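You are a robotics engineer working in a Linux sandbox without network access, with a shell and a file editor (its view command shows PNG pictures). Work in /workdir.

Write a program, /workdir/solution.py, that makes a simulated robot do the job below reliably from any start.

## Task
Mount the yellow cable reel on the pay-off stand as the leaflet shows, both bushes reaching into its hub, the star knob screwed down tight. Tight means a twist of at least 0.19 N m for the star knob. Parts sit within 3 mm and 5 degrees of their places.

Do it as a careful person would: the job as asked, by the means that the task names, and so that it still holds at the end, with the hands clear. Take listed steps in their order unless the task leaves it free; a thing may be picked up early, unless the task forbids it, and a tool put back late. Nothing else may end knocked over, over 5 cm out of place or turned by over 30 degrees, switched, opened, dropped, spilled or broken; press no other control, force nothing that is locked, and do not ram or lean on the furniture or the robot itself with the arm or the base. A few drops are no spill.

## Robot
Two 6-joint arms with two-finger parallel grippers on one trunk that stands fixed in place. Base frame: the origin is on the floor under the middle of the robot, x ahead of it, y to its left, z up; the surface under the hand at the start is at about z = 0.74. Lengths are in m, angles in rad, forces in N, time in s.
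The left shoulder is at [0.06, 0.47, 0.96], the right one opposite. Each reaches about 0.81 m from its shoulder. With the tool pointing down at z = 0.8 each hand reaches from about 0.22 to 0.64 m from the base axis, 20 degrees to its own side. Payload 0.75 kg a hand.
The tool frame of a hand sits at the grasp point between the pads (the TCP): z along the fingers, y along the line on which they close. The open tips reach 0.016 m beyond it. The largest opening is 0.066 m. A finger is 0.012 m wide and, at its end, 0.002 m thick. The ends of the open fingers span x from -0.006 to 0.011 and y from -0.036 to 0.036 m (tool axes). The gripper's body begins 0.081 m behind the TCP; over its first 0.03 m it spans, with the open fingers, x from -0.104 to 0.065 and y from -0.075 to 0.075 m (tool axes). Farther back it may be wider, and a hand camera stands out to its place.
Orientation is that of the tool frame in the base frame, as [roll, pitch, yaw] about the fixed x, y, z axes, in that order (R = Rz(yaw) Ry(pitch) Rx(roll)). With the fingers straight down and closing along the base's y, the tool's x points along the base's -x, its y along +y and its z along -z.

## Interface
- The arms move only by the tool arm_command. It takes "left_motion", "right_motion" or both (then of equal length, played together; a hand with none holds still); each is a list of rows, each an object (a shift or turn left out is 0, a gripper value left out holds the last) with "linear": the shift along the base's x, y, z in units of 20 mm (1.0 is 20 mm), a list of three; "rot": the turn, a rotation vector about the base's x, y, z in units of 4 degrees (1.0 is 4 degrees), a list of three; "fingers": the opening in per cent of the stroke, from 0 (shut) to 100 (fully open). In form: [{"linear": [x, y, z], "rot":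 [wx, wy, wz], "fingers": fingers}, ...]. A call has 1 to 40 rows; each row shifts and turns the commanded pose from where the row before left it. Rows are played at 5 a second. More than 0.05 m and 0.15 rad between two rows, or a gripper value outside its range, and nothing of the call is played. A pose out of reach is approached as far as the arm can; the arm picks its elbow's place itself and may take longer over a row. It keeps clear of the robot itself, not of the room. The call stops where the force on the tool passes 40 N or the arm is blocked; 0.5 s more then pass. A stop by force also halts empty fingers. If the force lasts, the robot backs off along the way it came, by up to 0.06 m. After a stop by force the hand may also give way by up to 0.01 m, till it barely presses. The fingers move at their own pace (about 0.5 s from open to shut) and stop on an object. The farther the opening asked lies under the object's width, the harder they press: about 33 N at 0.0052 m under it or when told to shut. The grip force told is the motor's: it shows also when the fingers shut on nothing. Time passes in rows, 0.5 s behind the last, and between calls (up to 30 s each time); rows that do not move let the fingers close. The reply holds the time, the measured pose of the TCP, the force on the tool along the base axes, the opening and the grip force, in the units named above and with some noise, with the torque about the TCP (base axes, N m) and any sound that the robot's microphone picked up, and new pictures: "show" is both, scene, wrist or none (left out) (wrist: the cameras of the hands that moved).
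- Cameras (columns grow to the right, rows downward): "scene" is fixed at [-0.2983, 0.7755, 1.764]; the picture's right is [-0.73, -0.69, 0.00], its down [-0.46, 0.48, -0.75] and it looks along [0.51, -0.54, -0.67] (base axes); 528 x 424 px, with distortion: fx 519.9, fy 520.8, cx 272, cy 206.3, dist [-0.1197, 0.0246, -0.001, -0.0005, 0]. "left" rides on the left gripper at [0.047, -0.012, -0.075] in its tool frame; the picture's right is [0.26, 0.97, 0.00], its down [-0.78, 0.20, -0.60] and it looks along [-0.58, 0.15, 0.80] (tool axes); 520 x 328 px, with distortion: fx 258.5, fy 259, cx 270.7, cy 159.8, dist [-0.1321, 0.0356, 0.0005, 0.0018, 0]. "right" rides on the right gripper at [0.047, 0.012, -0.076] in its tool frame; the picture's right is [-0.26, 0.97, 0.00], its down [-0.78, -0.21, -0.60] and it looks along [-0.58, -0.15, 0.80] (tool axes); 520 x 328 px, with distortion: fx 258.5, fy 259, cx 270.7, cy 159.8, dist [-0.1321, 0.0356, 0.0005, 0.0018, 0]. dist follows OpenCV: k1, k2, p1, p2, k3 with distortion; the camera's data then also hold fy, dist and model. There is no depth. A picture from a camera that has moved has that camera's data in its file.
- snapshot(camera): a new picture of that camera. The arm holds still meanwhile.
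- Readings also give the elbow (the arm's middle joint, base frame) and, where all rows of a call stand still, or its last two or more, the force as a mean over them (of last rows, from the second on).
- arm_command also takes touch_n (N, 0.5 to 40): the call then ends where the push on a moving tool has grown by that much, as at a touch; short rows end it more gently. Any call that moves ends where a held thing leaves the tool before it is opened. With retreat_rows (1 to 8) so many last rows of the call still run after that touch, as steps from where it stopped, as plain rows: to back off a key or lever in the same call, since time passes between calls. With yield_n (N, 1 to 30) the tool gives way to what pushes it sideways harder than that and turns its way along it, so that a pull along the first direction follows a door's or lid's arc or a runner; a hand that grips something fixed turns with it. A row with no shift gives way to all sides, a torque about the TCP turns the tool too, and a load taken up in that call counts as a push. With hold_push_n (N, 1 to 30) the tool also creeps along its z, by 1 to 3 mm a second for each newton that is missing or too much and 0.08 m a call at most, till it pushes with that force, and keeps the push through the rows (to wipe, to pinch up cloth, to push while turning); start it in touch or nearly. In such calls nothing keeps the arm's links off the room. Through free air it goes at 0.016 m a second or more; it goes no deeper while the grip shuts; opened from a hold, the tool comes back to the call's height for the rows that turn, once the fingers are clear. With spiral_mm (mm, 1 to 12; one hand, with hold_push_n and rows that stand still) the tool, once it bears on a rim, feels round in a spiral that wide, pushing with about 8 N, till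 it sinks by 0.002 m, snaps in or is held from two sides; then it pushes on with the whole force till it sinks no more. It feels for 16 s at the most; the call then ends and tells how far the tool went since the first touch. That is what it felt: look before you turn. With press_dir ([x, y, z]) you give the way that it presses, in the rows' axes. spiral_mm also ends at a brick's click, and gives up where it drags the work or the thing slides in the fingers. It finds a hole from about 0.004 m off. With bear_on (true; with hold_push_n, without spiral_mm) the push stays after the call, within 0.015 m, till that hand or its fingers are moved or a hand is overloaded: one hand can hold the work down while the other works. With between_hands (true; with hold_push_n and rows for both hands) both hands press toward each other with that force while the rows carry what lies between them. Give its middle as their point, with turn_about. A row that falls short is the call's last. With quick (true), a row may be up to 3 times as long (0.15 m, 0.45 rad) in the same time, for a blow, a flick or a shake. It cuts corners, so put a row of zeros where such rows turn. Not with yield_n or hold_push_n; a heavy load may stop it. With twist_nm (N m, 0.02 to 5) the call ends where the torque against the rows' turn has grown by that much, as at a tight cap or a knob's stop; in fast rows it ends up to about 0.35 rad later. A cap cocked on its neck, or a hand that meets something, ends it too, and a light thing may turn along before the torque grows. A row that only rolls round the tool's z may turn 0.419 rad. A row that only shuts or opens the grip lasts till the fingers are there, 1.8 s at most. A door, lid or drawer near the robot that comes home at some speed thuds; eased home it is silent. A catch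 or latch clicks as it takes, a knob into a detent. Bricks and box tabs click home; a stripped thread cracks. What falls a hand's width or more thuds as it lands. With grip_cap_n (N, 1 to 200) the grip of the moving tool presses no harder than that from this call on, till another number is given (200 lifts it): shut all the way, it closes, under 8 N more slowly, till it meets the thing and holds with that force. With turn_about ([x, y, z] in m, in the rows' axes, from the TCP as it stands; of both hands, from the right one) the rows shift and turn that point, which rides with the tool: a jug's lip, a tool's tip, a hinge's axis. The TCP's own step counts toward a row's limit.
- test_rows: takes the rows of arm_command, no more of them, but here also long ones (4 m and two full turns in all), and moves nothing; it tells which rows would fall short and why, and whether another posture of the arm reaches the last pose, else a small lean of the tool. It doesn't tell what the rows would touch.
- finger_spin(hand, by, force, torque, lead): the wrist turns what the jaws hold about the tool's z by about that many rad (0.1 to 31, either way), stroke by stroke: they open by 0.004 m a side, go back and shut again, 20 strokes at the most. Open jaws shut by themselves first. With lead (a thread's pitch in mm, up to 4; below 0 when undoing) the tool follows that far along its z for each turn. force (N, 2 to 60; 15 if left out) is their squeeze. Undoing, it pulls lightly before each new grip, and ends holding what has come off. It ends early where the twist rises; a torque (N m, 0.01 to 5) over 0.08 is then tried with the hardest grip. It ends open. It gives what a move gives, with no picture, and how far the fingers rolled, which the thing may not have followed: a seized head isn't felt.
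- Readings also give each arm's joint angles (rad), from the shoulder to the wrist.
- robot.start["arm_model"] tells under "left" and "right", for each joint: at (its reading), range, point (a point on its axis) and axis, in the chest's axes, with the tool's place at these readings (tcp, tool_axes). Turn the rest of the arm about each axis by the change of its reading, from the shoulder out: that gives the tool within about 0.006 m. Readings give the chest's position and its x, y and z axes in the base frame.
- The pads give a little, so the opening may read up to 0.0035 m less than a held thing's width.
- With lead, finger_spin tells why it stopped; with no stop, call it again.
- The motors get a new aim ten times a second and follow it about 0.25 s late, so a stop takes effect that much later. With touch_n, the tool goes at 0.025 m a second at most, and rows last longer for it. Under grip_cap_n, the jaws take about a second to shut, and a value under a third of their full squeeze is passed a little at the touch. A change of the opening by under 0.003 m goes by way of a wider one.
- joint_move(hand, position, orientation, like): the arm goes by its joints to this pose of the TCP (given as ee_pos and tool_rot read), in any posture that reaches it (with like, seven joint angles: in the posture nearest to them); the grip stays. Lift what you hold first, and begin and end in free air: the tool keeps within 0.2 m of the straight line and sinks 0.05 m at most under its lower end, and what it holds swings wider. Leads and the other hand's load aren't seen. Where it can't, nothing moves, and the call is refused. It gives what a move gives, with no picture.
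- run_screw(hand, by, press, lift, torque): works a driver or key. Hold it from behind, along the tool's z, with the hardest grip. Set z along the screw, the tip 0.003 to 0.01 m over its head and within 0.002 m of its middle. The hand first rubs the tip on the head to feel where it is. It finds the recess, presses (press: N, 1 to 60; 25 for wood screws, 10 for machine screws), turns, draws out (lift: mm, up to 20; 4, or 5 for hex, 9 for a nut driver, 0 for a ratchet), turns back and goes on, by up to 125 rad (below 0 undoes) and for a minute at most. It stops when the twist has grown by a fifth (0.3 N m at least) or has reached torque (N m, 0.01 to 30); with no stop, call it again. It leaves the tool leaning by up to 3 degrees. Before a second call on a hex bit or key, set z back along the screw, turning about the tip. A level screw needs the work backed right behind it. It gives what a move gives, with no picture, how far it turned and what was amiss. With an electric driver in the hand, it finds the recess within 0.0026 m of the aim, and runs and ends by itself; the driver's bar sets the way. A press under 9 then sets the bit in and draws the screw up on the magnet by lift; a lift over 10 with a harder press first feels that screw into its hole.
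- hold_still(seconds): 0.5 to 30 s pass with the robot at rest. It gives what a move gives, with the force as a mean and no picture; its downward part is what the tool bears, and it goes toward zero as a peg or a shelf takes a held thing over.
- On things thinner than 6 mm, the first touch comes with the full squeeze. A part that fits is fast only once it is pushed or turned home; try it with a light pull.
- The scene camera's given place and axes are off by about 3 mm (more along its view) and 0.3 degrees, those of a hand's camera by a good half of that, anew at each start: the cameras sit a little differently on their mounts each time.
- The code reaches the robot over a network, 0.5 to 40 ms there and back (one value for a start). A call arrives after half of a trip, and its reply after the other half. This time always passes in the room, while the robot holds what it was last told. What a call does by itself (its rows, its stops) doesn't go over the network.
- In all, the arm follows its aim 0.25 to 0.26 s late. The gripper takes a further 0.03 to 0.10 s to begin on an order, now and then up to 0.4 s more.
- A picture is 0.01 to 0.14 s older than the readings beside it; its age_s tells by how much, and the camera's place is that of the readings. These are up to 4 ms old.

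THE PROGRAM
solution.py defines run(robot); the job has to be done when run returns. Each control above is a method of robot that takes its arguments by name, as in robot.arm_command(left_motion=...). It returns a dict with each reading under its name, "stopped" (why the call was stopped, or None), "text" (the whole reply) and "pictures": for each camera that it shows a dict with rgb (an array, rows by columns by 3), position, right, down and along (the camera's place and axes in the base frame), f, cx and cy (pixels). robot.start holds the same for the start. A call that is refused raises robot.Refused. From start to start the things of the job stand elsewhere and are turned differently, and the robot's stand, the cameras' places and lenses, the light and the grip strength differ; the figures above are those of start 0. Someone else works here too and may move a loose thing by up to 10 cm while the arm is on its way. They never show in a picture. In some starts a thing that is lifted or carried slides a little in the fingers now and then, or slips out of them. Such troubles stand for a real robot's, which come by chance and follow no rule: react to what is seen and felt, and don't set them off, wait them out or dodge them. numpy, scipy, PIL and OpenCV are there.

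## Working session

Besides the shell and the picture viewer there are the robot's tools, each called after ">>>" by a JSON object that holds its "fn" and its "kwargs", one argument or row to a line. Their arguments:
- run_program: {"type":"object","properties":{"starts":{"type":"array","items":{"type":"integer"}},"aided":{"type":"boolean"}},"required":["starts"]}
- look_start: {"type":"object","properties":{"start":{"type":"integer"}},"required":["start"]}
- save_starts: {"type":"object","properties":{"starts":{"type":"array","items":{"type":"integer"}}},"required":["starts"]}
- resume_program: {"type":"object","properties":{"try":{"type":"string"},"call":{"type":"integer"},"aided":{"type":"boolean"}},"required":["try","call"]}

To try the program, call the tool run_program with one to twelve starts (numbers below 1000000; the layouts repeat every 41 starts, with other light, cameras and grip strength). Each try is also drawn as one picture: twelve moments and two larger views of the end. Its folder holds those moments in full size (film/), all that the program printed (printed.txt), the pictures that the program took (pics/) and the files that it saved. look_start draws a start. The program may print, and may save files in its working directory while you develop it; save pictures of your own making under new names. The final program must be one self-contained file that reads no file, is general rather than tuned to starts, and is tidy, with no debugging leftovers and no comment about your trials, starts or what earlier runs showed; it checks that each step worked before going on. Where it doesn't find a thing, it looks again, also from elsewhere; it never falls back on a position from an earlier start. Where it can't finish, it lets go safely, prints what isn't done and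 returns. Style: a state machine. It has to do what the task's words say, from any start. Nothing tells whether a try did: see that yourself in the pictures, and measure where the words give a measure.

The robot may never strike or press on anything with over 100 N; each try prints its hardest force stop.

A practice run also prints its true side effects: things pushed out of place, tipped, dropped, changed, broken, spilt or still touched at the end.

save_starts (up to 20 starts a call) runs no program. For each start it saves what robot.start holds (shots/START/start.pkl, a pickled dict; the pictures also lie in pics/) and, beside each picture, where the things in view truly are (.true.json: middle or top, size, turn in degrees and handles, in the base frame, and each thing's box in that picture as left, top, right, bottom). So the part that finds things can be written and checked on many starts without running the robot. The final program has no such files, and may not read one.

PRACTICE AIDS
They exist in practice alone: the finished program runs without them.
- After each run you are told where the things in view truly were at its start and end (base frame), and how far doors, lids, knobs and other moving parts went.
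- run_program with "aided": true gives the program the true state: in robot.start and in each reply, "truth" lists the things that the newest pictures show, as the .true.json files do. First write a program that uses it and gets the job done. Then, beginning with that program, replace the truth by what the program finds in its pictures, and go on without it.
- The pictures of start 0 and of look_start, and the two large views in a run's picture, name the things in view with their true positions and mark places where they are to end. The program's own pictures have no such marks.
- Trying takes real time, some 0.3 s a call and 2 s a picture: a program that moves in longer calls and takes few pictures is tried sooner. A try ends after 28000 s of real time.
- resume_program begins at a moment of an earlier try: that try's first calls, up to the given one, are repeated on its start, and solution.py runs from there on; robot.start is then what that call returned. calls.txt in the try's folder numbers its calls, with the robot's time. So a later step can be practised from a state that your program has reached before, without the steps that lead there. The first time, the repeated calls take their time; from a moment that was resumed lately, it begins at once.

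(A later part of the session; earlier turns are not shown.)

```bash
cd /workdir; for d in runs/037*; do echo "== $d"; grep -E 'plan' $d/dbg.txt | tail -1 | cut -c1-50; grep -E 'EXP|stop ' $d/dbg.txt | grep -v plan | sed -E 's/EXP //; s/ +/ /g; s/\[ /[/g; s/w4[0-9.]+//; s/true \[([0-9.]+), (-?[0-9.]+), ([0-9.]+)\]/T\1,\2,\3/; s/0\.([0-9]{3})/\1/g' | tr '\n' '|' | sed 's/|---/\n---/g; s/|felt/\nfelt/; s/|turned/\nturned/g'; echo; done
```

```text
== runs/037_start0
    plan star knob right lean 45 turn -72 cost 8.3
centred [-0.1 -0.4 154.5] F [4.9 7.6 -0.7]  T396,0.12,907 t1 y75.0
--- hover 0 0 [0.4 0.1 157.2] F [-4.7 -9.4 -1.7]  T397,0.12,909 t1 y75.0|down [1.1 3.4 150.8] F [2.5 2.8 6.7]  T398,124,903 t0 y75.0|sweep 6 [1.5 4.3 150.5] F [-1.3 -3.3 2.4]  |sweep -6 [1.2 3.1 150.6] F [-2.9 -3.8 3.6]  |sweep 6 [2.5 4.7 149.1] F [-1.4 -4.4 9.9]  |sweep 0 [2.9 4. 149. ] F [5.5 9.3 6.6]  T399,123,902 t8 y75.0
--- hover 4 0 [1.4 3.6 154.6] F [-7.1 -12.2 -2.2]  T397,123,908 t11 y76.0|down [3.1 4.1 148.4] F [7. 10.9 2.1]  T399,123,902 t10 y76.0|sweep 6 [3.3 4.2 148.6] F [8.4 11.3 4.3]  |sweep -6 [3.3 4.2 148.4] F [7.8 11.4 2.9]  |sweep 6 [3.1 4. 148.5] F [9.1 11.1 3.6]  |sweep 0 [2.7 4. 148.5] F [1.9 2. 5.7]  T398,123,902 t10 y76.0
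--- hover 0 4 [-3. 0.8 154.7] F [1.2 4.2 -2.8]  T393,121,908 t4 y75.0|down [-1.7 3. 150.4] F [8. 14. 3.]  T395,123,903 t3 y75.0|sweep 6 [-1.7 3. 150.5] F [4. 7.6 6.8]  |sweep -6 [-0.8 2.2 150.4] F [-7.4 -8. 0.9]  |sweep 6 [-1. 2.1 150.5] F [-6.7 -11.9 2.9]  |sweep 0 [-0.2 3.3 150.3] F [-0.1 0.9 4.7]  T396,123,903 t3 y75.0
--- hover 0 -4 [3.3 -1.7 155.2] F [0.2 -0.4 -0.8]  T399,118,908 t4 y75.0|down [3.1 -0.1 150.3] F [7.7 15. 0.9]  T399,0.12,903 t3 y75.0|sweep 6 [0.8 0.6 147.6] F [-2.4 -5.2 -0.3]  |sweep -6 [1.1 0.3 147.3] F [8.2 13.3 5.3]  |sweep 6 [0.6 0.3 148.3] F [-4.4 -7.9 -4.3]  |sweep 0 [0.3 0.7 150.3] F [-4.2 -8.3 -1.2]  T396,121,903 t4 y75.0
--- hover -3 0 [-2. -2.6 157. ] F [9.5 15.5 0.3]  T394,117,0.91 t4 y75.0|down [-1.6 -1.8 150.6] F [6.7 12.9 2.7]  T395,118,904 t4 y75.0|sweep 6 [-1.1 -1. 150.5] F [-0.8 -4.3 3.6]  |sweep -6 [-0.9 -1.4 150.6] F [-4. -5.7 -0.3]  |sweep 6 [-7.4 1.5 150.9] F [-7.1 -11.3 -1.1]  |sweep 0 [-2.5 0.7 150.6] F [4.1 6.7 3.9]  T394,0.12,903 t3 y75.0
--- hover 0 0 [0.5 0.1 157.5] F [1.5 2.9 2.1]  T397,0.12,0.91 t4 y75.0|down [1.5 0.6 147. ] F [-4.3 -7.9 5. ]  T397,0.12,0.9 t3 y75.0|sweep 6 [1.2 0.2 146.6] F [-6.4 -13.4 -0.8]  |sweep -6 [1.2 0.3 146.5] F [-6. -9.3 -1.3]  |sweep 6 [1.3 0.1 146.5] F [4.8 5.5 7.8]  |sweep 0 [1.2 0.3 146.5] F [-6.3 -11. -1. ]  T397,0.12,899 t0 y75.0
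felt [1.5 1.6 145.3] F [-12.6 -24.3 9.4]  T397,0.12,899 t0 y74.0
turned 0 [1.4 1.5 145.3] F [0.5 -0.6 12.5]  T397,0.12,899 t0 y75.0|pulled [1.1 1.1 145.4] F [-5.8 -12.3 -4.4]  T397,0.12,0.9 t0 y75.0|back [1.7 1.6 145.1] F [3.3 3. 10.5]  T397,0.12,899 t0 y75.0
turned -20 [2.7 1.5 144.8] F [-6.6 -15.8 10.8]  T397,0.12,899 t0 y56.0|pulled [2.6 1.2 145. ] F [-2.1 -8.7 -4.6]  T397,0.12,899 t0 y56.0|back [2.8 1.5 144.8] F [-1. -5.7 7.7]  T397,0.12,899 t0 y56.0| [stop 166] stopped in row 3 (right hand): the held thing left the tool; the commanded pose is now the measured one| [stop 205] stopped in row 34 (left hand): the torque grew by the amount asked; the commanded pose is now the measured one|
== runs/037_start10
    plan star knob left lean 25 turn -23 cost 5.1 
centred [0.4 -0.3 156.2] F [-2. 2.9 1.1]  T495,0.07,0.91 t1 y-118.0
--- hover 0 0 [-0.7 0.1 155.5] F [4.7 -4.1 -1.5]  T494,071,909 t1 y-118.0|down [1.7 0.3 148.9] F [1.4 -0.3 3.1]  T497,071,903 t1 y-117.0|sweep 6 [1.9 -0.2 146.5] F [-3.6 1.7 -0.8]  |sweep -6 [2.1 -0.7 146.9] F [-4.2 4.8 -0.4]  |sweep 6 [2.7 -0.1 147.5] F [-6.6 4.4 -1.6]  |sweep 0 [1.5 -0.1 146.5] F [4.3 -2.8 1.4]  T497,0.07,0.9 t0 y-118.0
--- hover 4 0 [2.8 -2.9 157.4] F [-3.2 2.3 0. ]  T498,068,911 t1 y-118.0|down [4.4 -4.5 149.2] F [2.1 -0.8 9.4]  T499,066,903 t0 y-118.0|sweep 6 [4.5 -4.7 149.3] F [0.1 -1.5 7.2]  |sweep -6 [4.4 -4.6 149.3] F [-0.1 1.9 5.3]  |sweep 6 [4.7 -4.9 149.6] F [-6.3 4.4 0.4]  |sweep 0 [4.8 -4.8 149.5] F [-0.7 0.5 5.9]  T0.5,066,903 t0 y-118.0
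--- hover 0 4 [2.2 3.1 156.1] F [7.7 -7.2 -1.3]  T497,073,0.91 t1 y-117.0|down [3.1 3. 149.6] F [1.3 -1. 8.5]  T498,073,903 t1 y-118.0|sweep 6 [3.5 2.7 149.6] F [0.5 -1.5 9.8]  |sweep -6 [4. 2.1 149.4] F [2.6 -1. 8.2]  |sweep 6 [4.2 1.9 149.3] F [-1.1 0.5 6.7]  |sweep 0 [4.2 1.9 149.4] F [1.1 -0.9 6.4]  T499,072,903 t0 y-117.0
--- hover 0 -4 [-2.2 -2.8 157. ] F [3.5 -3.5 -2. ]  T493,068,911 t1 y-117.0|down [-2.3 -3.4 149.4] F [2.3 -2.2 7.4]  T493,067,903 t0 y-118.0|sweep 6 [3.6 2.9 149.7] F [-2.3 2.7 2.2]  |sweep -6 [-2.7 -4. 149.6] F [-5.6 6.2 0. ]  |sweep 6 [-2.4 -3.3 149.6] F [-4.5 2.7 3.1]  |sweep 0 [-2.3 -2.8 149.6] F [-1.7 -0.1 3.9]  T493,068,903 t1 y-118.0
--- hover -3 0 [-1.7 1.8 157.6] F [2.8 -1.7 -3. ]  T494,072,912 t1 y-118.0|down [-1.6 2.2 149.3] F [1.2 -1.1 8.7]  T493,073,903 t0 y-117.0|sweep 6 [1.1 4.6 149.6] F [-0.4 -1.4 2. ]  |sweep -6 [-3.4 0.2 149.4] F [2.1 -0.4 3.1]  |sweep 6 [1.9 5. 149.4] F [1.5 -2.3 2.5]  |sweep 0 [1.7 5. 149.5] F [-0.7 2.2 2. ]  T496,076,903 t0 y-117.0
--- hover 0 0 [-0.6 0.3 154.3] F [1.1 0. 0.8]  T495,071,908 t0 y-118.0|down [0.6 -2.9 149.4] F [-6. 6.1 0.9]  T495,068,903 t1 y-117.0|sweep 6 [0.5 -2.2 149.6] F [-3.9 1.4 4. ]  |sweep -6 [0.6 -2.1 149.4] F [3.5 -1.4 8.3]  |sweep 6 [0.7 -2.3 149.6] F [-3.7 1.2 3.5]  |sweep 0 [0.7 -2.2 149.5] F [0.3 -0.2 6.5]  T496,068,903 t1 y-118.0| [stop 180] stopped in row 5 (left hand): it sank and bears again, or is held from two sides; the commanded pose is now the measured one
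felt [2.4 -0.9 145.1] F [-1.6 3. -4.1]  T497,0.07,899 t0 y-117.0
turned 0 [2. -0.7 145.9] F [-4.4 3.3 -0.6]  T497,0.07,0.9 t3 y-117.0|pulled [1.6 0.1 148.4] F [10.5 -10.3 -6.1]  T497,0.07,902 t3 y-118.0|back [1.7 -0.3 147.7] F [6.2 -5.1 0.6]  T497,0.07,901 t3 y-117.0
turned -20 [1.7 -0.6 148.4] F [-4.5 4.1 0.1]  T497,0.07,902 t3 y-137.0|pulled [-2.2 2.1 150.1] F [7.6 -6.6 -1.3]  T494,072,904 t4 y-137.0|back [-0.3 -0.8 149.7] F [6. -5.4 1. ]  T495,0.07,903 t3 y-137.0
turned -45 [0. -0.9 149.9] F [-6.9 4.9 0.4]  T496,0.07,903 t3 y-162.0|pulled [-3.2 0.9 153.3] F [3.7 -3.3 -2.1]  T493,072,907 t4 y-163.0|back [0.1 -0.5 149.8] F [6.8 -3.7 2.1]  T496,0.07,903 t3 y-163.0
turned -80 [-0.9 -0. 147.8] F [-2.9 1.9 0.9]  T497,0.07,0.9 t3 y164.0|centred [0.5 -0.5 156.8] F [5.8 -5.9 -0.5]  T495,0.07,0.91 t0 y-118.0
--- hover 0 0 [0.5 -0.1 157.8] F [-5.5 6.4 -1.3]  T495,071,911 t1 y-118.0|down [0.9 -0.6 150.1] F [0. 0.8 9. ]  T495,0.07,903 t0 y-118.0|sweep 6 [1.1 -0.7 150.1] F [-1. -0.4 7.4]  |sweep -6 [1.2 -0.8 150.1] F [1.8 -0.7 8.8]  |sweep 6 [1.1 -0.7 150.2] F [-1.2 -0.5 5.5]  |sweep 0 [1.1 -0.6 150.1] F [1.4 -1.2 8.3]  T495,0.07,903 t0 y-118.0
--- hover 4 0 [2.9 -2.6 156.7] F [-6.4 6.4 -1.9]  T497,068,0.91 t1 y-118.0|down [3.8 -2. 149.5] F [-1.7 2.3 11.8]  T498,069,902 t1 y-118.0|sweep 6 [4. -2.1 149.5] F [-5.1 3.6 10.1]  |sweep -6 [4.1 -2.1 149.7] F [-4.5 7.3 8.6]  |sweep 6 [7.3 -1.3 150.2] F [-2.7 0.9 3.8]  |sweep 0 [7.4 -1.3 150.2] F [-3.5 4.3 3.6]  T502,0.07,903 t0 y-117.0
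--- hover 0 4 [2.3 3.1 155.9] F [1.3 -3.1 -4.2]  T497,074,909 t2 y-118.0|down [2.9 3.3 150. ] F [1. -1.7 6.5]  T497,074,903 t1 y-118.0|sweep 6 [3.5 2.8 150.1] F [-2.2 0.9 4.8]  |sweep -6 [-0.5 -0.7 150. ] F [-3.1 3.8 2.3]  |sweep 6 [2.6 2.6 150.2] F [-4.2 1.7 1.4]  |sweep 0 [0.7 0.3 150.3] F [-0.3 1.3 1.4]  T495,071,903 t1 y-118.0
--- hover 0 -4 [-2.2 -3.4 156.9] F [7.8 -6.5 -1.1]  T493,068,0.91 t1 y-118.0|down [-2.6 -1.8 150.1] F [-4. 4.3 1.9]  T492,069,903 t1 y-118.0|sweep 6 [4.1 4.5 150.6] F [-6.3 5.7 -0.9]  |sweep -6 [-2.4 -5.7 151.6] F [-3.9 5.1 -0.6]  |sweep 6 [4.6 2.8 151.3] F [-0.9 0.3 0.9]  |sweep 0 [3.3 3.2 150.2] F [3.5 -0.6 5.9]  T498,074,903 t1 y-118.0
--- hover -3 0 [-2.5 2.3 156. ] F [4.4 -4.1 -1.2]  T492,073,909 t1 y-118.0|down [-1.1 1.7 150. ] F [0.5 -0.4 4.8]  T493,073,903 t0 y-118.0|sweep 6 [3.4 5.8 150.1] F [-5.7 5.1 -0.6]  |sweep -6 [-4. -2.9 150.2] F [-2. 2.8 0.2]  |sweep 6 [3.8 5.2 150.2] F [-2.1 1.5 1.1]  |sweep 0 [0.7 2.2 150.1] F [-3.9 4.4 1.7]  T495,073,903 t1 y-117.0
--- hover 0 0 [0.2 0.3 155. ] F [1.5 -2.3 1.8]  T495,071,908 t1 y-118.0|down [1.7 -0.1 149.7] F [0.8 -0.6 2.7]  T496,071,903 t1 y-118.0|sweep 6 [1.9 -0.1 149.5] F [0.9 -2.3 4.5]  |sweep -6 [1.9 -0.1 149.4] F [0.4 0.8 2.3]  |sweep 6 [2. -0.1 149.5] F [-0.2 -0.6 3.8]  |sweep 0 [1.8 0.2 149.8] F [1.6 -0.3 5.4]  T496,071,903 t1 y-118.0|felt [2.9 -0.7 145.6] F [14.9 -11.9 7. ]  T497,0.07,899 t0 y-119.0
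turned 0 [2.2 -0.1 145.7] F [7.8 -6.3 3.3]  T497,0.07,899 t0 y-119.0| [stop 286] stopped in row 5 (left hand): the force on the tool passed its limit at 41 N (the readings are from after the stop); the commanded pose is now the measured one|pulled [0.5 0.9 148.2] F [1.6 -2.3 0.1]  T496,071,901 t3 y-118.0|back [1.1 0.4 147.1] F [3.9 -3.7 2.5]  T496,0.07,0.9 t3 y-118.0
turned -20 [1.1 0.3 147.3] F [-4.9 4.5 -1. ]  T497,0.07,0.9 t4 y-138.0|pulled [-0.4 0.3 152.8] F [-0.4 -0.7 -3.6]  T495,0.07,906 t3 y-138.0|back [1.2 0.6 147.2] F [2.8 -1.9 7.1]  T497,071,0.9 t4 y-138.0
turned -45 [1.6 0.2 147.4] F [-7.7 5.8 -0.3]  T497,071,0.9 t4 y-163.0|pulled [0.1 0.4 154. ] F [7. -5.3 -1.8]  T496,071,907 t4 y-163.0|back [0.5 -1.2 150.9] F [7.9 -5.9 4.7]  T496,069,903 t4 y-163.0|centred [-0.1 -0.5 155.5] F [-2.1 2.4 0. ]  T495,0.07,909 t0 y-118.0
--- hover 0 0 [-0.4 -0.1 156.4] F [-3.9 2.6 -1.3]  T494,071,0.91 t1 y-118.0|down [0. 0.6 149.8] F [-1.5 0.9 7. ]  T495,071,903 t0 y-118.0|sweep 6 [0.2 0.6 149.9] F [-2.3 1. 6.5]  |sweep -6 [0.3 0.5 149.8] F [1.4 0.5 7.1]  |sweep 6 [0.8 -0.2 149.9] F [-4.8 4.2 3.2]  |sweep 0 [0.5 0. 149.9] F [-3.4 2.7 2.3]  T495,071,903 t0 y-118.0
--- hover 4 0 [2.6 -2.6 155. ] F [-5.4 5.6 -1.4]  T498,068,908 t0 y-118.0|down [4.5 -2.4 149.9] F [-0.8 1.5 6.3]  T499,068,903 t0 y-117.0|sweep 6 [4.6 -2.5 149.9] F [1.5 -2.1 7.5]  |sweep -6 [4.6 -2.4 149.9] F [1.7 1.5 7.7]  |sweep 6 [5.1 -2.9 149.9] F [1.2 -1.9 7.1]  |sweep 0 [4.8 -2.7 149.9] F [-1.7 1.7 4.5]  T0.5,068,903 t0 y-117.0
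--- hover 0 4 [2.5 2.8 156.5] F [6.7 -5.7 -1.3]  T497,074,0.91 t1 y-117.0|down [3.4 2.6 150.1] F [1.7 -0.8 5.1]  T498,073,903 t0 y-117.0|sweep 6 [4.1 2.3 150. ] F [-0.6 -0.5 8.9]  |sweep -6 [4. 2.3 150. ] F [0. 2.8 5.4]  |sweep 6 [3.9 2.5 150.1] F [-6.7 4.6 -0.2]  |sweep 0 [4. 2.5 150. ] F [5.1 -4.1 10.2]  T499,073,903 t0 y-117.0
--- hover 0 -4 [-3.1 -2.3 156.5] F [-5. 4.9 -1.5]  T492,068,0.91 t1 y-118.0|down [-2.3 -3.3 149.8] F [2.1 -1.8 8.8]  T493,067,903 t0 y-117.0|sweep 6 [-2. -3.4 149.9] F [0.7 -2.6 9.6]  |sweep -6 [-2. -3.5 149.9] F [-5.2 5.5 1.2]  |sweep 6 [4.8 2.3 149.9] F [0.9 -0.9 4.7]  |sweep 0 [4.9 2.5 149.8] F [4.2 -2.2 8.6]  T499,073,903 t0 y-117.0
--- hover -3 0 [-2. 1.7 157.4] F [7.1 -6.8 -1.6]  T492,073,0.91 t1 y-117.0|down [-1.8 2.3 149.8] F [1.7 -2.6 10.1]  T493,073,903 t0 y-118.0|sweep 6 [0.1 3.4 150. ] F [-3.2 1.7 2.3]  |sweep -6 [-4.9 -2.5 149.8] F [-3.6 4.2 1.7]  |sweep 6 [-0.9 1.1 150. ] F [-4.4 2.7 2.1]  |sweep 0 [-0.9 1.1 150. ] F [-1.1 2.1 2.5]  T494,072,903 t0 y-118.0
--- hover 0 0 [0.5 -0.9 154.9] F [1.1 -2.1 2.5]  T495,0.07,908 t0 y-117.0|down [-0.5 0.7 149.7] F [-0.5 0.4 12.4]  T494,071,903 t0 y-118.0|sweep 6 [-0.2 0.3 149.8] F [-8.2 6. 6.2]  |sweep -6 [-0.2 0.1 149.8] F [-6.7 7.2 5.2]  |sweep 6 [0. 0.1 149.9] F [-4.4 2.8 6.5]  |sweep 0 [0.1 -0.1 149.9] F [-5.5 4. 6.6]  T495,071,903 t0 y-118.0| [stop 396] stopped in row 5 (left hand): it sank and bears again, or is held from two sides; the commanded pose is now the measured one|felt [2.4 -0.8 145.3] F [-2.4 2.4 3.6]  T497,0.07,899 t0 y-118.0
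turned 0 [2. -0.6 145.5] F [14. -11.8 0.3]  T497,0.07,899 t0 y-118.0|pulled [0.3 0.8 150.3] F [1.1 -0.4 -4.7]  T495,071,904 t1 y-118.0|back [2.2 -0.6 145.6] F [4.5 -4.2 7.1]  T497,0.07,899 t0 y-118.0
turned -20 [1.9 -1. 146. ] F [-6. 4.1 -2.2]  T497,0.07,899 t0 y-138.0|pulled [1.2 -0.7 146.2] F [2.7 -3.3 -23.3]  T497,0.07,899 t0 y-138.0|back [1.8 -0.9 145.9] F [13. -9.6 0.5]  T497,0.07,899 t0 y-138.0
turned -45 [1.5 -1.3 146. ] F [-6.7 3.9 -2.3]  T497,0.07,899 t0 y-163.0|pulled [1.1 -1. 146.2] F [0.2 -2.4 -18.1]  T497,0.07,899 t0 y-164.0|back [1.3 -1. 146. ] F [12.7 -9.1 2.3]  T497,0.07,899 t0 y-163.0
turned -80 [-3.3 1.9 137.6] F [-8.5 6.1 -2.8]  T497,0.07,898 t0 y165.0| [stop 419] stopped in row 2 (left hand): the force on the tool passed its limit at 40 N (the readings are from after the stop); the commanded pose is now the measured one| [stop 422] stopped in row 2 (left hand): the force on the tool passed its limit at 47 N (the readings are from after the stop); the commanded pose is now the measured one| [stop 425] stopped in row 1 (left hand): the force on the tool passed its limit at 57 N (the readings are from after the stop); the commanded pose is now the measured one| [stop 428] stopped in row 1 (left hand): the force on the tool passed its limit at 54 N (the readings are from after the stop); the commanded pose is now the measured one| [stop 431] stopped in row 1 (left hand): the force on the tool passed its limit at 51 N (the readings are from after the stop); the commanded pose is now the measured one| [stop 434] stopped in row 2 (left hand): the force on the tool passed its limit at 40 N (the readings are from after the stop); the commanded pose is now the measured one| [stop 437] stopped in row 2 (left hand): the force on the tool passed its limit at 47 N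 (the readings are from after the stop); the commanded pose is now the measured one| [stop 440] stopped in row 2 (left hand): the force on the tool passed its limit at 52 N (the readings are from after the stop); the commanded pose is now the measured one| [stop 443] stopped in row 3 (left hand): the force on the tool passed its limit at 41 N (the readings are from after the stop); the commanded pose is now the measured one| [stop 446] stopped in row 3 (left hand): the force on the tool passed its limit at 40 N (the readings are from after the stop); the commanded pose is now the measured one| [stop 449] stopped in row 3 (left hand): the force on the tool passed its limit at 40 N (the readings are from after the stop); the commanded pose is now the measured one|
== runs/037_start3
    plan star knob right lean 30 turn 51 cost 6.3 
centred [-0.2 -0.3 155.7] F [3.9 4. -0.7]  T547,-0.08,908 t1 y24.0
--- hover 0 0 [0.1 0.5 155.9] F [0.3 0.7 1.5]  T547,-079,907 t1 y24.0|down [2.8 2.6 151.5] F [1.7 2.2 7.2]  T0.55,-077,903 t0 y24.0|sweep 6 [3.7 3.6 151.2] F [4.9 3.3 9.1]  |sweep -6 [3.6 3.5 151.4] F [3.1 4. 6.2]  |sweep 6 [3.4 3.5 151.3] F [6.6 3.3 5.8]  |sweep 0 [3.3 3.4 151.3] F [7.7 6.4 6.2]  T0.55,-077,903 t0 y24.0
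--- hover 4 0 [2.9 3. 156.1] F [-3.8 -3.1 -0.1]  T0.55,-077,907 t1 y24.0|down [5.5 4.6 151.4] F [2.9 3.1 9.8]  T552,-076,903 t1 y24.0|sweep 6 [5.8 5.1 151.6] F [2. 0.7 8.6]  |sweep -6 [5.8 5.1 151.8] F [1.5 2.8 6.4]  |sweep 6 [5.5 5.2 151.7] F [-2. -3.6 3.3]  |sweep 0 [5. 4.9 151.6] F [-4. -3.7 2.1]  T552,-075,903 t0 y25.0
--- hover 0 4 [-3. 3.4 157.9] F [3.3 1.6 -3.8]  T545,-077,0.91 t2 y24.0|down [0.2 3.7 153.3] F [1.1 1.2 2.3]  T547,-077,905 t1 y24.0|sweep 6 [-0.4 5.2 151.2] F [2.3 1. 3.3]  |sweep -6 [2.1 2.3 151.4] F [-2. -0.5 3.5]  |sweep 6 [2.1 2.2 151.2] F [1.5 -0.8 3.4]  |sweep 0 [1.5 1.7 151.5] F [-3.4 -1.3 2.2]  T548,-078,903 t1 y24.0
--- hover 0 -4 [2.7 -2.6 155.7] F [7.9 6.4 -1.2]  T0.55,-083,907 t1 y24.0|down [3. -2.2 151.6] F [5.6 5. 1.2]  T0.55,-083,903 t1 y24.0|sweep 6 [-2. 2.7 151.4] F [2.9 2.1 -1.6]  |sweep -6 [3.2 -3.4 154.1] F [-0.1 -0.2 -1.9]  |sweep 6 [-1.5 5.7 156. ] F [-1.3 -2. -1.3]  |sweep 0 [-1.2 0.5 151.8] F [3.4 2.3 -0.2]  T546,-0.08,903 t1 y25.0
< truncated lines 54-88 >
...0.9 t2 y163.0
turned -20 [-0.1 -0.5 145.2] F [-5.5 -10.3 1.6]  T397,0.07,899 t0 y142.0|pulled [-0.7 -1. 145.5] F [2.2 0.8 -20.4]  T397,0.07,899 t0 y142.0|back [-0.2 -0.5 145.2] F [2.4 6.3 1.7]  T397,0.07,899 t0 y142.0
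turned -45 [0.1 -0.4 145.3] F [-5.7 -13.3 0.3]  T397,0.07,899 t0 y117.0|pulled [-0.1 -0.6 145.3] F [5.8 13.9 -1.8]  T397,0.07,899 t0 y116.0|back [0.2 -0.4 145.2] F [1.5 7.3 3.9]  T397,0.07,899 t0 y117.0| [stop 309] stopped in row 7 (right hand): the force on the tool passed its limit at 40 N (the readings are from after the stop); the commanded pose is now the measured one|centred [-0.3 -0.4 155.8] F [0. 1.1 1.6]  T396,0.07,908 t1 y162.0
--- hover 0 0 [0.5 -0.1 157.1] F [-0.8 -2.2 0.6]  T398,0.07,0.91 t2 y162.0|down [0.1 2.5 150. ] F [0.7 4.1 10.5]  T397,073,903 t1 y163.0|sweep 6 [0.1 2.6 150.1] F [-0.2 -0.5 7. ]  |sweep -6 [-0.4 1.7 150. ] F [-1. 0.7 6.1]  |sweep 6 [-0.9 1.5 150. ] F [-4.2 -7.9 2.5]  |sweep 0 [-1.1 2.2 150.1] F [-0.1 1.1 3.9]  T396,073,903 t1 y163.0
--- hover 4 0 [2.6 3.1 156.5] F [-4.7 -8.9 -1.8]  T0.4,074,0.91 t1 y162.0|down [2.5 5.2 149.7] F [1.7 3.5 11. ]  T0.4,076,903 t1 y163.0|sweep 6 [2.5 5.3 149.8] F [-1.6 -3.1 4.1]  |sweep -6 [5.1 4.9 149.9] F [-0.8 0.6 5.2]  |sweep 6 [5.2 4.8 149.9] F [1.2 1.3 6.9]  |sweep 0 [5.1 4.8 149.9] F [3.2 5.6 8.6]  T402,075,903 t0 y162.0
--- hover 0 4 [-3.6 2.4 157.9] F [-0.6 -0.2 -3.3]  T394,073,909 t1 y162.0|down [-3.4 3.2 152.1] F [5.4 8.6 2. ]  T394,074,903 t2 y162.0|sweep 6 [-2.7 3.8 152.2] F [-3.5 -6.3 1.1]  |sweep -6 [-0.6 2.6 152.2] F [-3.6 -3.5 2.8]  |sweep 6 [-0.3 2.7 152.3] F [-1.1 -3.7 3.4]  |sweep 0 [-0.5 2.5 152.2] F [-4.8 -6.1 2.1]  T397,073,903 t2 y162.0
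--- hover 0 -4 [2.8 -2.3 154.2] F [2. 1.8 2.2]  T0.4,068,905 t1 y162.0|down [5. -0.8 152. ] F [1.4 1.1 7.7]  T402,0.07,903 t2 y162.0|sweep 6 [1.7 1.7 152.1] F [3.9 4.5 8.6]  |sweep -6 [1.5 1.3 152.2] F [-2.6 -2.2 4.6]  |sweep 6 [1.3 0.9 152.2] F [0.3 -2. 6.1]  |sweep 0 [1.3 1. 152.1] F [1.6 3.4 8. ]  T398,072,903 t2 y162.0
--- hover -3 0 [-1.9 -2.7 156.3] F [3.6 6.3 -1.8]  T395,068,908 t1 y162.0|down [-2.5 -2.3 151.8] F [-1.1 0.6 10.8]  T395,068,903 t1 y162.0|sweep 6 [-3.5 -0.4 151.9] F [-0.1 0.5 3.4]  |sweep -6 [-3.4 -0.4 151.9] F [-0.5 3.4 7.2]  |sweep 6 [-3.5 -1.2 151.9] F [-4.4 -8.4 3.6]  |sweep 0 [-3.7 -1.5 151.8] F [-3.1 -5. 4.5]  T394,069,903 t2 y163.0
--- hover 0 0 [0.1 -0.5 156.8] F [0. 0.9 2. ]  T397,069,905 t1 y162.0|down [0. -0.5 147.3] F [-2.5 -2.1 10.9]  T397,0.07,899 t0 y162.0|sweep 6 [-0.1 -0.6 147.5] F [-7. -13.8 2.6]  |sweep -6 [0. -0.5 147.3] F [-4.4 -5.5 9. ]  |sweep 6 [0. -0.5 147.4] F [-6.6 -12. 6.6]  |sweep 0 [-0. -0.5 147.3] F [-4.7 -6. 8. ]  T397,0.07,899 t0 y161.0|felt [1.3 1.2 147.2] F [-7.2 -12.1 10.3]  T397,0.07,899 t1 y165.0
turned 0 [0.6 0.9 147.6] F [-9.3 -17.3 14.1]  T397,071,0.9 t3 y162.0|pulled [0. 0.2 147.9] F [2.1 1.6 3. ]  T397,0.07,0.9 t4 y162.0|back [0.7 0.7 147.8] F [1. 0.6 9.6]  T397,071,0.9 t3 y162.0
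turned -20 [0.9 0.7 147.6] F [-10.6 -18.9 14.5]  T397,071,0.9 t3 y143.0|pulled [0.5 -0.2 148.2] F [2.1 0.7 0.2]  T397,0.07,0.9 t4 y142.0|back [0.8 0.4 147.9] F [1.1 0.6 10.7]  T397,071,0.9 t3 y142.0
turned -45 [1.4 0.2 147.7] F [-7.2 -15.1 12.4]  T397,0.07,0.9 t3 y118.0|pulled [1. -0.2 148. ] F [2.8 2.2 0.7]  T397,0.07,0.9 t3 y117.0|back [1.2 0. 147.7] F [2.2 2.4 10. ]  T397,0.07,0.9 t3 y117.0|centred [0.3 0.1 152.2] F [1.5 2.5 2.1]  T397,0.07,905 t2 y163.0
--- hover 0 0 [0.1 0.4 157.6] F [1. 1.1 -4. ]  T397,071,911 t2 y163.0|down [-0. -0.4 145.9] F [2.2 3.1 7.8]  T397,0.07,899 t0 y163.0|sweep 6 [-0.1 -0.4 145.9] F [1.3 0.5 3. ]  |sweep -6 [-0.1 -0.4 145.9] F [-1.7 -1. 2.7]  |sweep 6 [-0.2 -0.5 146. ] F [-1.6 -5.4 -1.2]  |sweep 0 [-0.2 -0.5 145.9] F [-2. -3.7 -2.1]  T397,0.07,899 t0 y162.0
--- hover 4 0 [2.1 3.7 153.5] F [1.1 2. 2.2]  T399,074,906 t1 y163.0|down [3.5 3.7 150.4] F [-4.8 -8.1 0.9]  T0.4,074,903 t1 y162.0|sweep 6 [3.8 4.4 150.4] F [3.2 3.4 9.5]  |sweep -6 [3.1 3.5 150.4] F [-3.1 -3.7 5.2]  |sweep 6 [3.3 4. 150.5] F [-2.1 -6. 3.4]  |sweep 0 [3.2 4.3 150.4] F [1.4 2.1 7.5]  T0.4,075,903 t1 y162.0
--- hover 0 4 [-3.6 2.1 157.4] F [2.3 3.2 -3. ]  T394,073,911 t0 y163.0|down [-3.2 3.9 150.5] F [1.4 3.3 9.7]  T394,074,903 t1 y163.0|sweep 6 [-3.3 4.2 150.6] F [-3.2 -6.3 0.4]  |sweep -6 [1.7 2.5 150.5] F [-1.8 -2. 0.7]  |sweep 6 [-4.4 5.7 150.6] F [-1.2 -2.6 2. ]  |sweep 0 [-3.5 4.9 150.4] F [-3.3 -4. 2.1]  T394,075,903 t1 y163.0
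--- hover 0 -4 [3.2 -2.7 155.8] F [6.1 9.3 -0.5]  T0.4,068,905 t5 y162.0|down [4.5 0.1 153.9] F [1.6 1. 10.2]  T401,0.07,903 t3 y163.0|sweep 6 [0.9 2.3 153.9] F [-4.1 -8.1 3.6]  |sweep -6 [3.6 1.5 154. ] F [0.6 -0.2 5.3]  |sweep 6 [0.6 3.8 154. ] F [1. 2.1 5.5]  |sweep 0 [0.4 3.9 154. ] F [-1.5 -2.6 5.3]  T397,074,903 t3 y163.0
--- hover -3 0 [-1.8 -2.4 157. ] F [3.8 5.6 -2. ]  T395,068,907 t1 y163.0|down [-0.5 -0.9 150.6] F [2.2 3.3 1.9]  T397,069,0.9 t4 y162.0|sweep 6 [-0.5 -0.8 150.3] F [1.2 -0.3 3.6]  |sweep -6 [-0.3 -0.8 150.2] F [-1.6 0.6 1.4]  |sweep 6 [-0.5 -0.6 150.6] F [0. -0.8 0.3]  |sweep 0 [-0.5 -1. 150.1] F [0. 0.9 4.7]  T397,069,0.9 t3 y163.0
--- hover 0 0 [-0.5 0. 154.6] F [1.8 1.6 2.2]  T397,0.07,904 t3 y163.0|down [0.4 -0.1 152.8] F [-3.1 -5.6 7.9]  T397,0.07,903 t2 y162.0|sweep 6 [0.2 -0.1 148.9] F [-1.1 -3.5 9.5]  |sweep -6 [0.1 -0.1 148.9] F [-7.6 -8.6 2.6]  |sweep 6 [0.1 -0.2 149. ] F [-5.1 -9.2 3.9]  |sweep 0 [0. -0.2 149. ] F [-6. -9. 3.2]  T397,0.07,899 t0 y162.0|felt [-0.1 -0.5 148.7] F [-1.8 -6.1 3.3]  T397,0.07,899 t0 y163.0
turned 0 [0.1 -0.2 148.7] F [-5.5 -13.3 10.2]  T397,0.07,899 t0 y163.0|pulled [-1.3 -1.9 151.3] F [-1.2 -3.1 -1.3]  T396,0.07,901 t5 y163.0|back [-0.5 -1. 149.7] F [4.4 2.6 7.4]  T397,0.07,899 t2 y163.0
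turned -20 [-0.2 -0.3 148.6] F [-5.2 -11.3 8.7]  T397,0.07,899 t0 y142.0|pulled [-0.7 -0.9 148.8] F [4.1 0.7 -10. ]  T397,0.07,899 t0 y143.0|back [-0.3 -0.5 148.7] F [4.5 4.4 7.4]  T397,0.07,899 t0 y143.0
turned -45 [0. -0.3 148.5] F [-3.9 -10.9 8.1]  T397,0.07,899 t0 y118.0|pulled [-0.3 -0.6 148.7] F [0.1 -7.7 0.4]  T397,0.07,899 t0 y118.0|back [-0.1 -0.5 148.6] F [4. 6.3 8.2]  T397,0.07,899 t0 y118.0|centred [-0.5 -0.6 155.3] F [0.6 1.6 1.8]  T396,069,907 t1 y162.0
--- hover 0 0 [-0.1 0.2 157. ] F [-4.6 -8. -2.3]  T397,071,0.91 t1 y162.0|down [-0.1 -0.6 145.9] F [-1.7 -1.7 6.2]  T397,0.07,899 t0 y163.0|sweep 6 [0.1 -0.4 145.9] F [1. 0.1 10.3]  |sweep -6 [-0.1 -0.4 146. ] F [-9.1 -12. 0. ]  |sweep 6 [-0.1 -0.4 145.9] F [1.5 0.7 9. ]  |sweep 0 [0. -0.4 145.9] F [0.4 0.3 10.9]  T397,0.07,899 t0 y162.0
--- hover 4 0 [1.7 3.7 157.7] F [-5.3 -6.7 -1.5]  T399,074,911 t1 y163.0|down [3.1 5.2 150.3] F [3.2 4.4 10.8]  T0.4,076,903 t1 y163.0|sweep 6 [1.9 6.1 150.2] F [-1.1 -3.5 1.9]  |sweep -6 [5.2 4.1 150.3] F [-5. -6.9 0.6]  |sweep 6 [0. 8. 150.3] F [-1.8 -1.5 2.4]  |sweep 0 [0.3 8.3 150.3] F [0. 1.5 4.5]  T397,079,903 t1 y163.0
--- hover 0 4 [-3.3 1.7 156.6] F [2.5 1.4 -2.2]  T394,072,0.91 t0 y162.0|down [-1.5 2.8 150. ] F [1.9 2.3 9.4]  T395,073,903 t1 y162.0|sweep 6 [-1.8 3.8 150.3] F [0. 0.3 4.3]  |sweep -6 [0.8 2.6 150.4] F [-3.8 -6.2 2.3]  |sweep 6 [-1.2 3.5 150.5] F [-3.6 -7.2 0.5]  |sweep 0 [-1.3 3.5 150.4] F [1.2 1.3 4.8]  T396,074,903 t1 y162.0
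--- hover 0 -4 [4.3 -3.2 155.2] F [-0.4 0. 0.7]  T401,067,908 t1 y162.0|down [3.8 -0.9 150. ] F [0.5 2.4 9.8]  T401,069,903 t0 y162.0|sweep 6 [4. -0.4 150.2] F [-1.8 -6.1 3.9]  |sweep -6 [4. -0.2 150.4] F [-3.4 -4.4 2.1]  |sweep 6 [0.8 1.8 150.2] F [-3. -6. 2.9]  |sweep 0 [0.8 1.9 150.1] F [2. 4.5 9.5]  T398,072,903 t1 y162.0
--- hover -3 0 [-1.5 -2.3 155. ] F [1.6 3.1 -3. ]  T396,068,908 t1 y162.0|down [-0.9 -2.5 150.3] F [-2.4 -2.5 4.1]  T396,068,903 t1 y162.0|sweep 6 [-6.1 0.1 150.6] F [-4.8 -8.8 -1.7]  |sweep -6 [-5.5 0.7 150.3] F [-1.1 2.2 5.6]  |sweep 6 [-5.7 0.5 150.3] F [-2.8 -4.3 1.8]  |sweep 0 [-5.2 0.8 150.3] F [1.5 3.6 8.1]  T392,071,903 t0 y163.0
--- hover 0 0 [1.9 -0.5 157.6] F [-4.2 -6.7 -2. ]  T399,0.07,0.91 t0 y162.0|down [-0.2 -0.3 145.9] F [0.4 -0.5 5.4]  T397,0.07,899 t0 y162.0|sweep 6 [-0.2 -0.1 145.8] F [-6.1 -11.7 -0.7]  |sweep -6 [-0.1 -0.1 145.9] F [-9.8 -13. -1.1]  |sweep 6 [-0.1 -0.2 145.8] F [-5.8 -10.3 1.8]  |sweep 0 [-0.1 -0.1 145.8] F [1.2 1.8 8.7]  T397,0.07,899 t0 y162.0|felt [0.9 1.1 145.2] F [-8.3 -20. 11.8]  T397,0.07,899 t0 y162.0
turned 0 [0.6 0.5 145. ] F [-10.7 -23. 14.1]  T397,0.07,899 t0 y162.0|pulled [0.2 -0.1 145.2] F [-2.2 -9.5 -2.5]  T397,0.07,899 t0 y162.0|back [0.6 0.3 145. ] F [0.6 -5.7 12.6]  T397,0.07,899 t0 y162.0
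turned -20 [1.3 0.5 144.8] F [-9.3 -22.4 14.9]  T397,0.07,899 t0 y143.0|pulled [0.7 -0. 145. ] F [-1.6 -11.6 -5.4]  T397,0.07,899 t0 y142.0|back [1.1 0.3 144.9] F [-3.7 -11.3 4.3]  T397,0.07,899 t0 y143.0
turned -45 [1.6 -0. 144.3] F [-8.3 -20. 13.8]  T397,0.07,899 t0 y117.0|pulled [1.4 -0.3 144.4] F [1.1 -2.3 3.1]  T397,0.07,899 t0 y117.0|back [1.5 -0.2 144.4] F [-5.8 -16. 4.4]  T397,0.07,899 t0 y118.0|centred [0.4 -0.6 151.5] F [0.8 3.4 1.7]  T397,0.07,904 t1 y163.0
--- hover 0 0 [0.1 0.2 155.8] F [2.1 1.9 1.8]  T397,071,908 t1 y163.0|down [-0.1 -0.7 145.7] F [6.5 10.4 2.9]  T397,0.07,899 t0 y163.0|sweep 6 [-0.2 -0.6 145.8] F [-5.9 -11.1 -0.7]  |sweep -6 [-0.1 -0.5 145.7] F [-7.3 -9. 0.1]  |sweep 6 [-0.1 -0.5 145.7] F [-3.1 -6.1 2.1]  |sweep 0 [-0.1 -0.5 145.7] F [-5.1 -6.9 2. ]  T397,0.07,899 t0 y162.0
--- hover 4 0 [2.5 3.5 157.5] F [-7.5 -10.9 -1.2]  T0.4,074,0.91 t1 y162.0|down [2.6 4.9 149.8] F [2.1 5.5 12.2]  T0.4,075,903 t1 y163.0|sweep 6 [2.6 5.1 149.8] F [2.7 3.6 8.6]  |sweep -6 [2.8 5.2 149.8] F [-0.7 2.4 7.6]  |sweep 6 [2.6 5.1 149.9] F [2. 1. 6.1]  |sweep 0 [2.7 5.1 149.8] F [5.8 8.2 10.7]  T0.4,075,903 t1 y163.0
--- hover 0 4 [-3.5 1.8 156.7] F [5. 7.8 -1.2]  T394,072,0.91 t2 y163.0|down [-1.9 2. 149.8] F [5.4 10.8 3.8]  T395,072,903 t1 y163.0|sweep 6 [-1.8 2.5 149.9] F [-1.1 -2.5 2.2]  |sweep -6 [1. 0.2 148.5] F [-0.7 1.2 2.7]  |sweep 6 [-0.1 0.4 148.2] F [1.5 1.8 2.5]  |sweep 0 [0.1 0.5 147.9] F [-1.4 -1.5 1. ]  T397,071,901 t2 y163.0
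--- hover 0 -4 [3.3 -1.8 156.7] F [-6.7 -9. -1.6]  T0.4,068,0.91 t2 y163.0|down [3.5 -1.7 150. ] F [1. 0.9 7.3]  T0.4,068,903 t2 y163.0|sweep 6 [3.6 -1.1 150. ] F [-1.4 -5.7 3.4]  |sweep -6 [4.6 -2.7 150.3] F [-0.7 -1.2 1.5]  |sweep 6 [4.9 -2. 149.9] F [4.5 4.3 9.7]  |sweep 0 [2.7 -1.3 150. ] F [-2.6 -5.2 2.4]  T0.4,069,903 t2 y163.0
--- hover -3 0 [-0.5 -1.9 161.2] F [-1.9 -0.9 -2.9]  T397,069,916 t2 y163.0|down [-0.5 -2.5 150.1] F [7. 10. 4.6]  T396,068,903 t2 y162.0|sweep 6 [-0.8 -1.3 149.9] F [-3.6 -8.1 3.4]  |sweep -6 [-0. -1.4 150. ] F [-4. -4.9 1.9]  |sweep 6 [-0.1 -0.6 147.9] F [1.2 -0.6 0.6]  |sweep 0 [-0. -0.6 147.6] F [-0.1 0.1 1. ]  T397,0.07,901 t1 y163.0
--- hover 0 0 [-0.5 0.2 156.1] F [-2.4 -4.4 -0.2]  T397,071,909 t2 y163.0|down [1.5 2.6 149.9] F [2.1 3.5 7.1]  T398,073,903 t1 y163.0|sweep 6 [0.4 1.7 149.9] F [-3.4 -6.1 2.2]  |sweep -6 [1. 2.4 150. ] F [2.7 7.6 9. ]  |sweep 6 [0.9 2.2 150.1] F [-1.3 -3.9 2.9]  |sweep 0 [0.7 2.1 150. ] F [2.3 4.6 7.8]  T398,072,903 t1 y163.0| [stop 729] stopped in row 5 (right hand): it sank and bears again, or is held from two sides; the commanded pose is now the measured one|felt [0.5 0.4 145.5] F [-0.7 0. -3.4]  T397,0.07,899 t0 y163.0
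turned 0 [0.6 0. 146.4] F [-6.1 -9.1 0.1]  T398,0.07,0.9 t4 y163.0|pulled [-0.2 -1. 150.5] F [-4.9 -7.1 -1.4]  T397,069,904 t4 y163.0|back [0.3 -0.1 146.3] F [5.6 9.8 5.2]  T397,0.07,0.9 t3 y163.0
turned -20 [0.3 -0.4 146.5] F [-5.9 -9.8 -1.7]  T397,0.07,0.9 t3 y143.0|pulled [0.4 -0.7 153.8] F [-4.3 -7.6 -2.2]  T397,0.07,907 t2 y143.0|back [-0.2 -0.8 145.6] F [4.1 9. 4.5]  T397,0.07,899 t0 y143.0
turned -45 [0.1 -0.9 145.2] F [-3.9 -8.1 1.7]  T397,0.07,899 t0 y118.0| [stop 747] stopped in row 2 (right hand): the force on the tool passed its limit at 44 N (the readings are from after the stop); the commanded pose is now the measured one| [stop 750] stopped in row 2 (right hand): the force on the tool passed its limit at 40 N (the readings are from after the stop); the commanded pose is now the measured one|centred [-0.2 -0. 155.6] F [-1.1 1.9 -0.8]  T397,0.07,909 t1 y-95.0
--- hover 0 0 [-0.3 -0.2 154.1] F [5.2 -8.3 -0.6]  T396,0.07,907 t1 y-95.0|down [0.2 0.2 147.6] F [1.5 -2. 2.3]  T397,0.07,0.9 t1 y-95.0|sweep 6 [0.2 0.3 147.1] F [0.5 -3.2 1.6]  |sweep -6 [-0. 0.3 146.8] F [1.8 -0.1 1.2]  |sweep 6 [0.2 0. 146.2] F [0. -2.6 1.4]  |sweep 0 [0.3 -0.1 146.2] F [2.4 -3.3 5.3]  T397,0.07,899 t0 y-96.0
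--- hover 4 0 [3. -3.2 156.4] F [1.6 -2.9 0.3]  T0.4,066,909 t1 y-95.0|down [4.8 -2.9 150.4] F [2. -0.7 9.8]  T401,067,903 t1 y-94.0|sweep 6 [5. -3.2 150.5] F [2. -4.3 9.4]  |sweep -6 [4.8 -3.1 150.6] F [2.1 1.1 4.4]  |sweep 6 [6.3 -0.7 150.6] F [-4.1 2.9 0.1]  |sweep 0 [4.3 -3. 150.8] F [-3.9 4.3 1.1]  T401,067,903 t2 y-94.0
--- hover 0 4 [3.1 2.9 157.9] F [-3.9 6.1 -1.4]  T0.4,073,911 t1 y-95.0|down [2.9 -0.1 150.4] F [-0.6 1.4 9.6]  T0.4,0.07,903 t2 y-95.0|sweep 6 [3.1 -0.3 150.4] F [-0.4 -0.6 9.9]  |sweep -6 [3.2 -0.4 150.5] F [1. 2.4 8.6]  |sweep 6 [3.2 -0.4 150.5] F [-1.7 0.4 7.5]  |sweep 0 [3.2 -0.4 150.5] F [-1. 1.2 8.9]  T0.4,0.07,903 t2 y-95.0
--- hover 0 -4 [-2.5 -2.7 156. ] F [1.9 -2. -3.9]  T394,067,909 t1 y-95.0|down [-2.2 -3.7 150.4] F [1. -0.2 9.8]  T394,066,903 t1 y-95.0|sweep 6 [-1.6 -3.9 150.6] F [-0.2 -2.1 9.8]  |sweep -6 [-1.4 -4.2 150.6] F [1.3 -1. 10.4]  |sweep 6 [-1.4 -4.1 150.7] F [-0.9 -3. 8.1]  |sweep 0 [-1.3 -4. 150.7] F [1.1 -0.9 7.1]  T395,066,903 t2 y-95.0
--- hover -3 0 [-1.7 1.8 157.4] F [0.1 -0.3 -4.9]  T396,073,911 t1 y-95.0|down [-1.2 1.6 150.2] F [0.4 0.6 9.8]  T396,071,903 t1 y-95.0|sweep 6 [-0.1 1.1 148.2] F [-1.4 -0.2 0.9]  |sweep -6 [-0.3 0.8 147.5] F [6.1 -3.1 1. ]  |sweep 6 [-0.2 0.8 147.3] F [2.4 -5. 0.5]  |sweep 0 [-0.4 0.9 147.3] F [2.3 -2.9 -2.1]  T397,0.07,0.9 t2 y-95.0
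--- hover 0 0 [-0.2 0.8 155.3] F [4.3 -4.1 -1.5]  T397,0.07,908 t2 y-95.0|down [0.4 -0.8 150.2] F [-0.8 2.2 7.6]  T397,069,903 t2 y-95.0|sweep 6 [0.4 0.2 146.9] F [-1.8 1.4 1.6]  |sweep -6 [0. 0.1 146. ] F [0.4 3.4 6.1]  |sweep 6 [0. 0.1 146. ] F [-6.8 5.8 -1. ]  |sweep 0 [-0. 0.1 146.1] F [-4.5 7.1 -1.6]  T397,0.07,899 t0 y-95.0|felt [0.7 0.5 145.4] F [-5.4 1.7 13.8]  T397,0.07,899 t0 y-95.0
turned 0 [0.7 0.1 144.8] F [-1.1 -3.8 6. ]  T397,0.07,899 t0 y-96.0|pulled [0.6 0.9 147.4] F [-3.1 -1.2 -5. ]  T397,071,901 t1 y-95.0|back [1.5 -0.2 145.1] F [-5.3 2. 15.2]  T397,0.07,899 t0 y-95.0
turned -20 [1. -0.4 144.9] F [-10. 6.1 10.7]  T397,0.07,899 t0 y-115.0|pulled [0.4 0.3 145.3] F [-0.8 -4.8 -15.8]  T397,0.07,899 t0 y-116.0|back [1. -0.3 144.9] F [-7.2 4.7 14.7]  T397,0.07,899 t0 y-115.0
turned -45 [0.5 -0.3 144.8] F [-12.6 7.3 10.9]  T397,0.07,899 t0 y-140.0|pulled [0.1 0.1 145.1] F [-2.4 -4.1 -14.7]  T397,0.07,899 t0 y-141.0|back [0.5 -0.1 144.9] F [0.7 -3.9 7.7]  T397,0.07,899 t0 y-140.0
turned -80 [0.2 -0.3 144.5] F [-10.8 6.4 9.4]  T397,0.07,899 t0 y-175.0|pulled [-0.3 0.2 144.4] F [-4. -1.7 -10.5]  T397,0.07,899 t0 y-175.0|back [0.1 -0. 144.3] F [0.8 -3.9 6.3]  T397,0.07,899 t0 y-175.0|
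```

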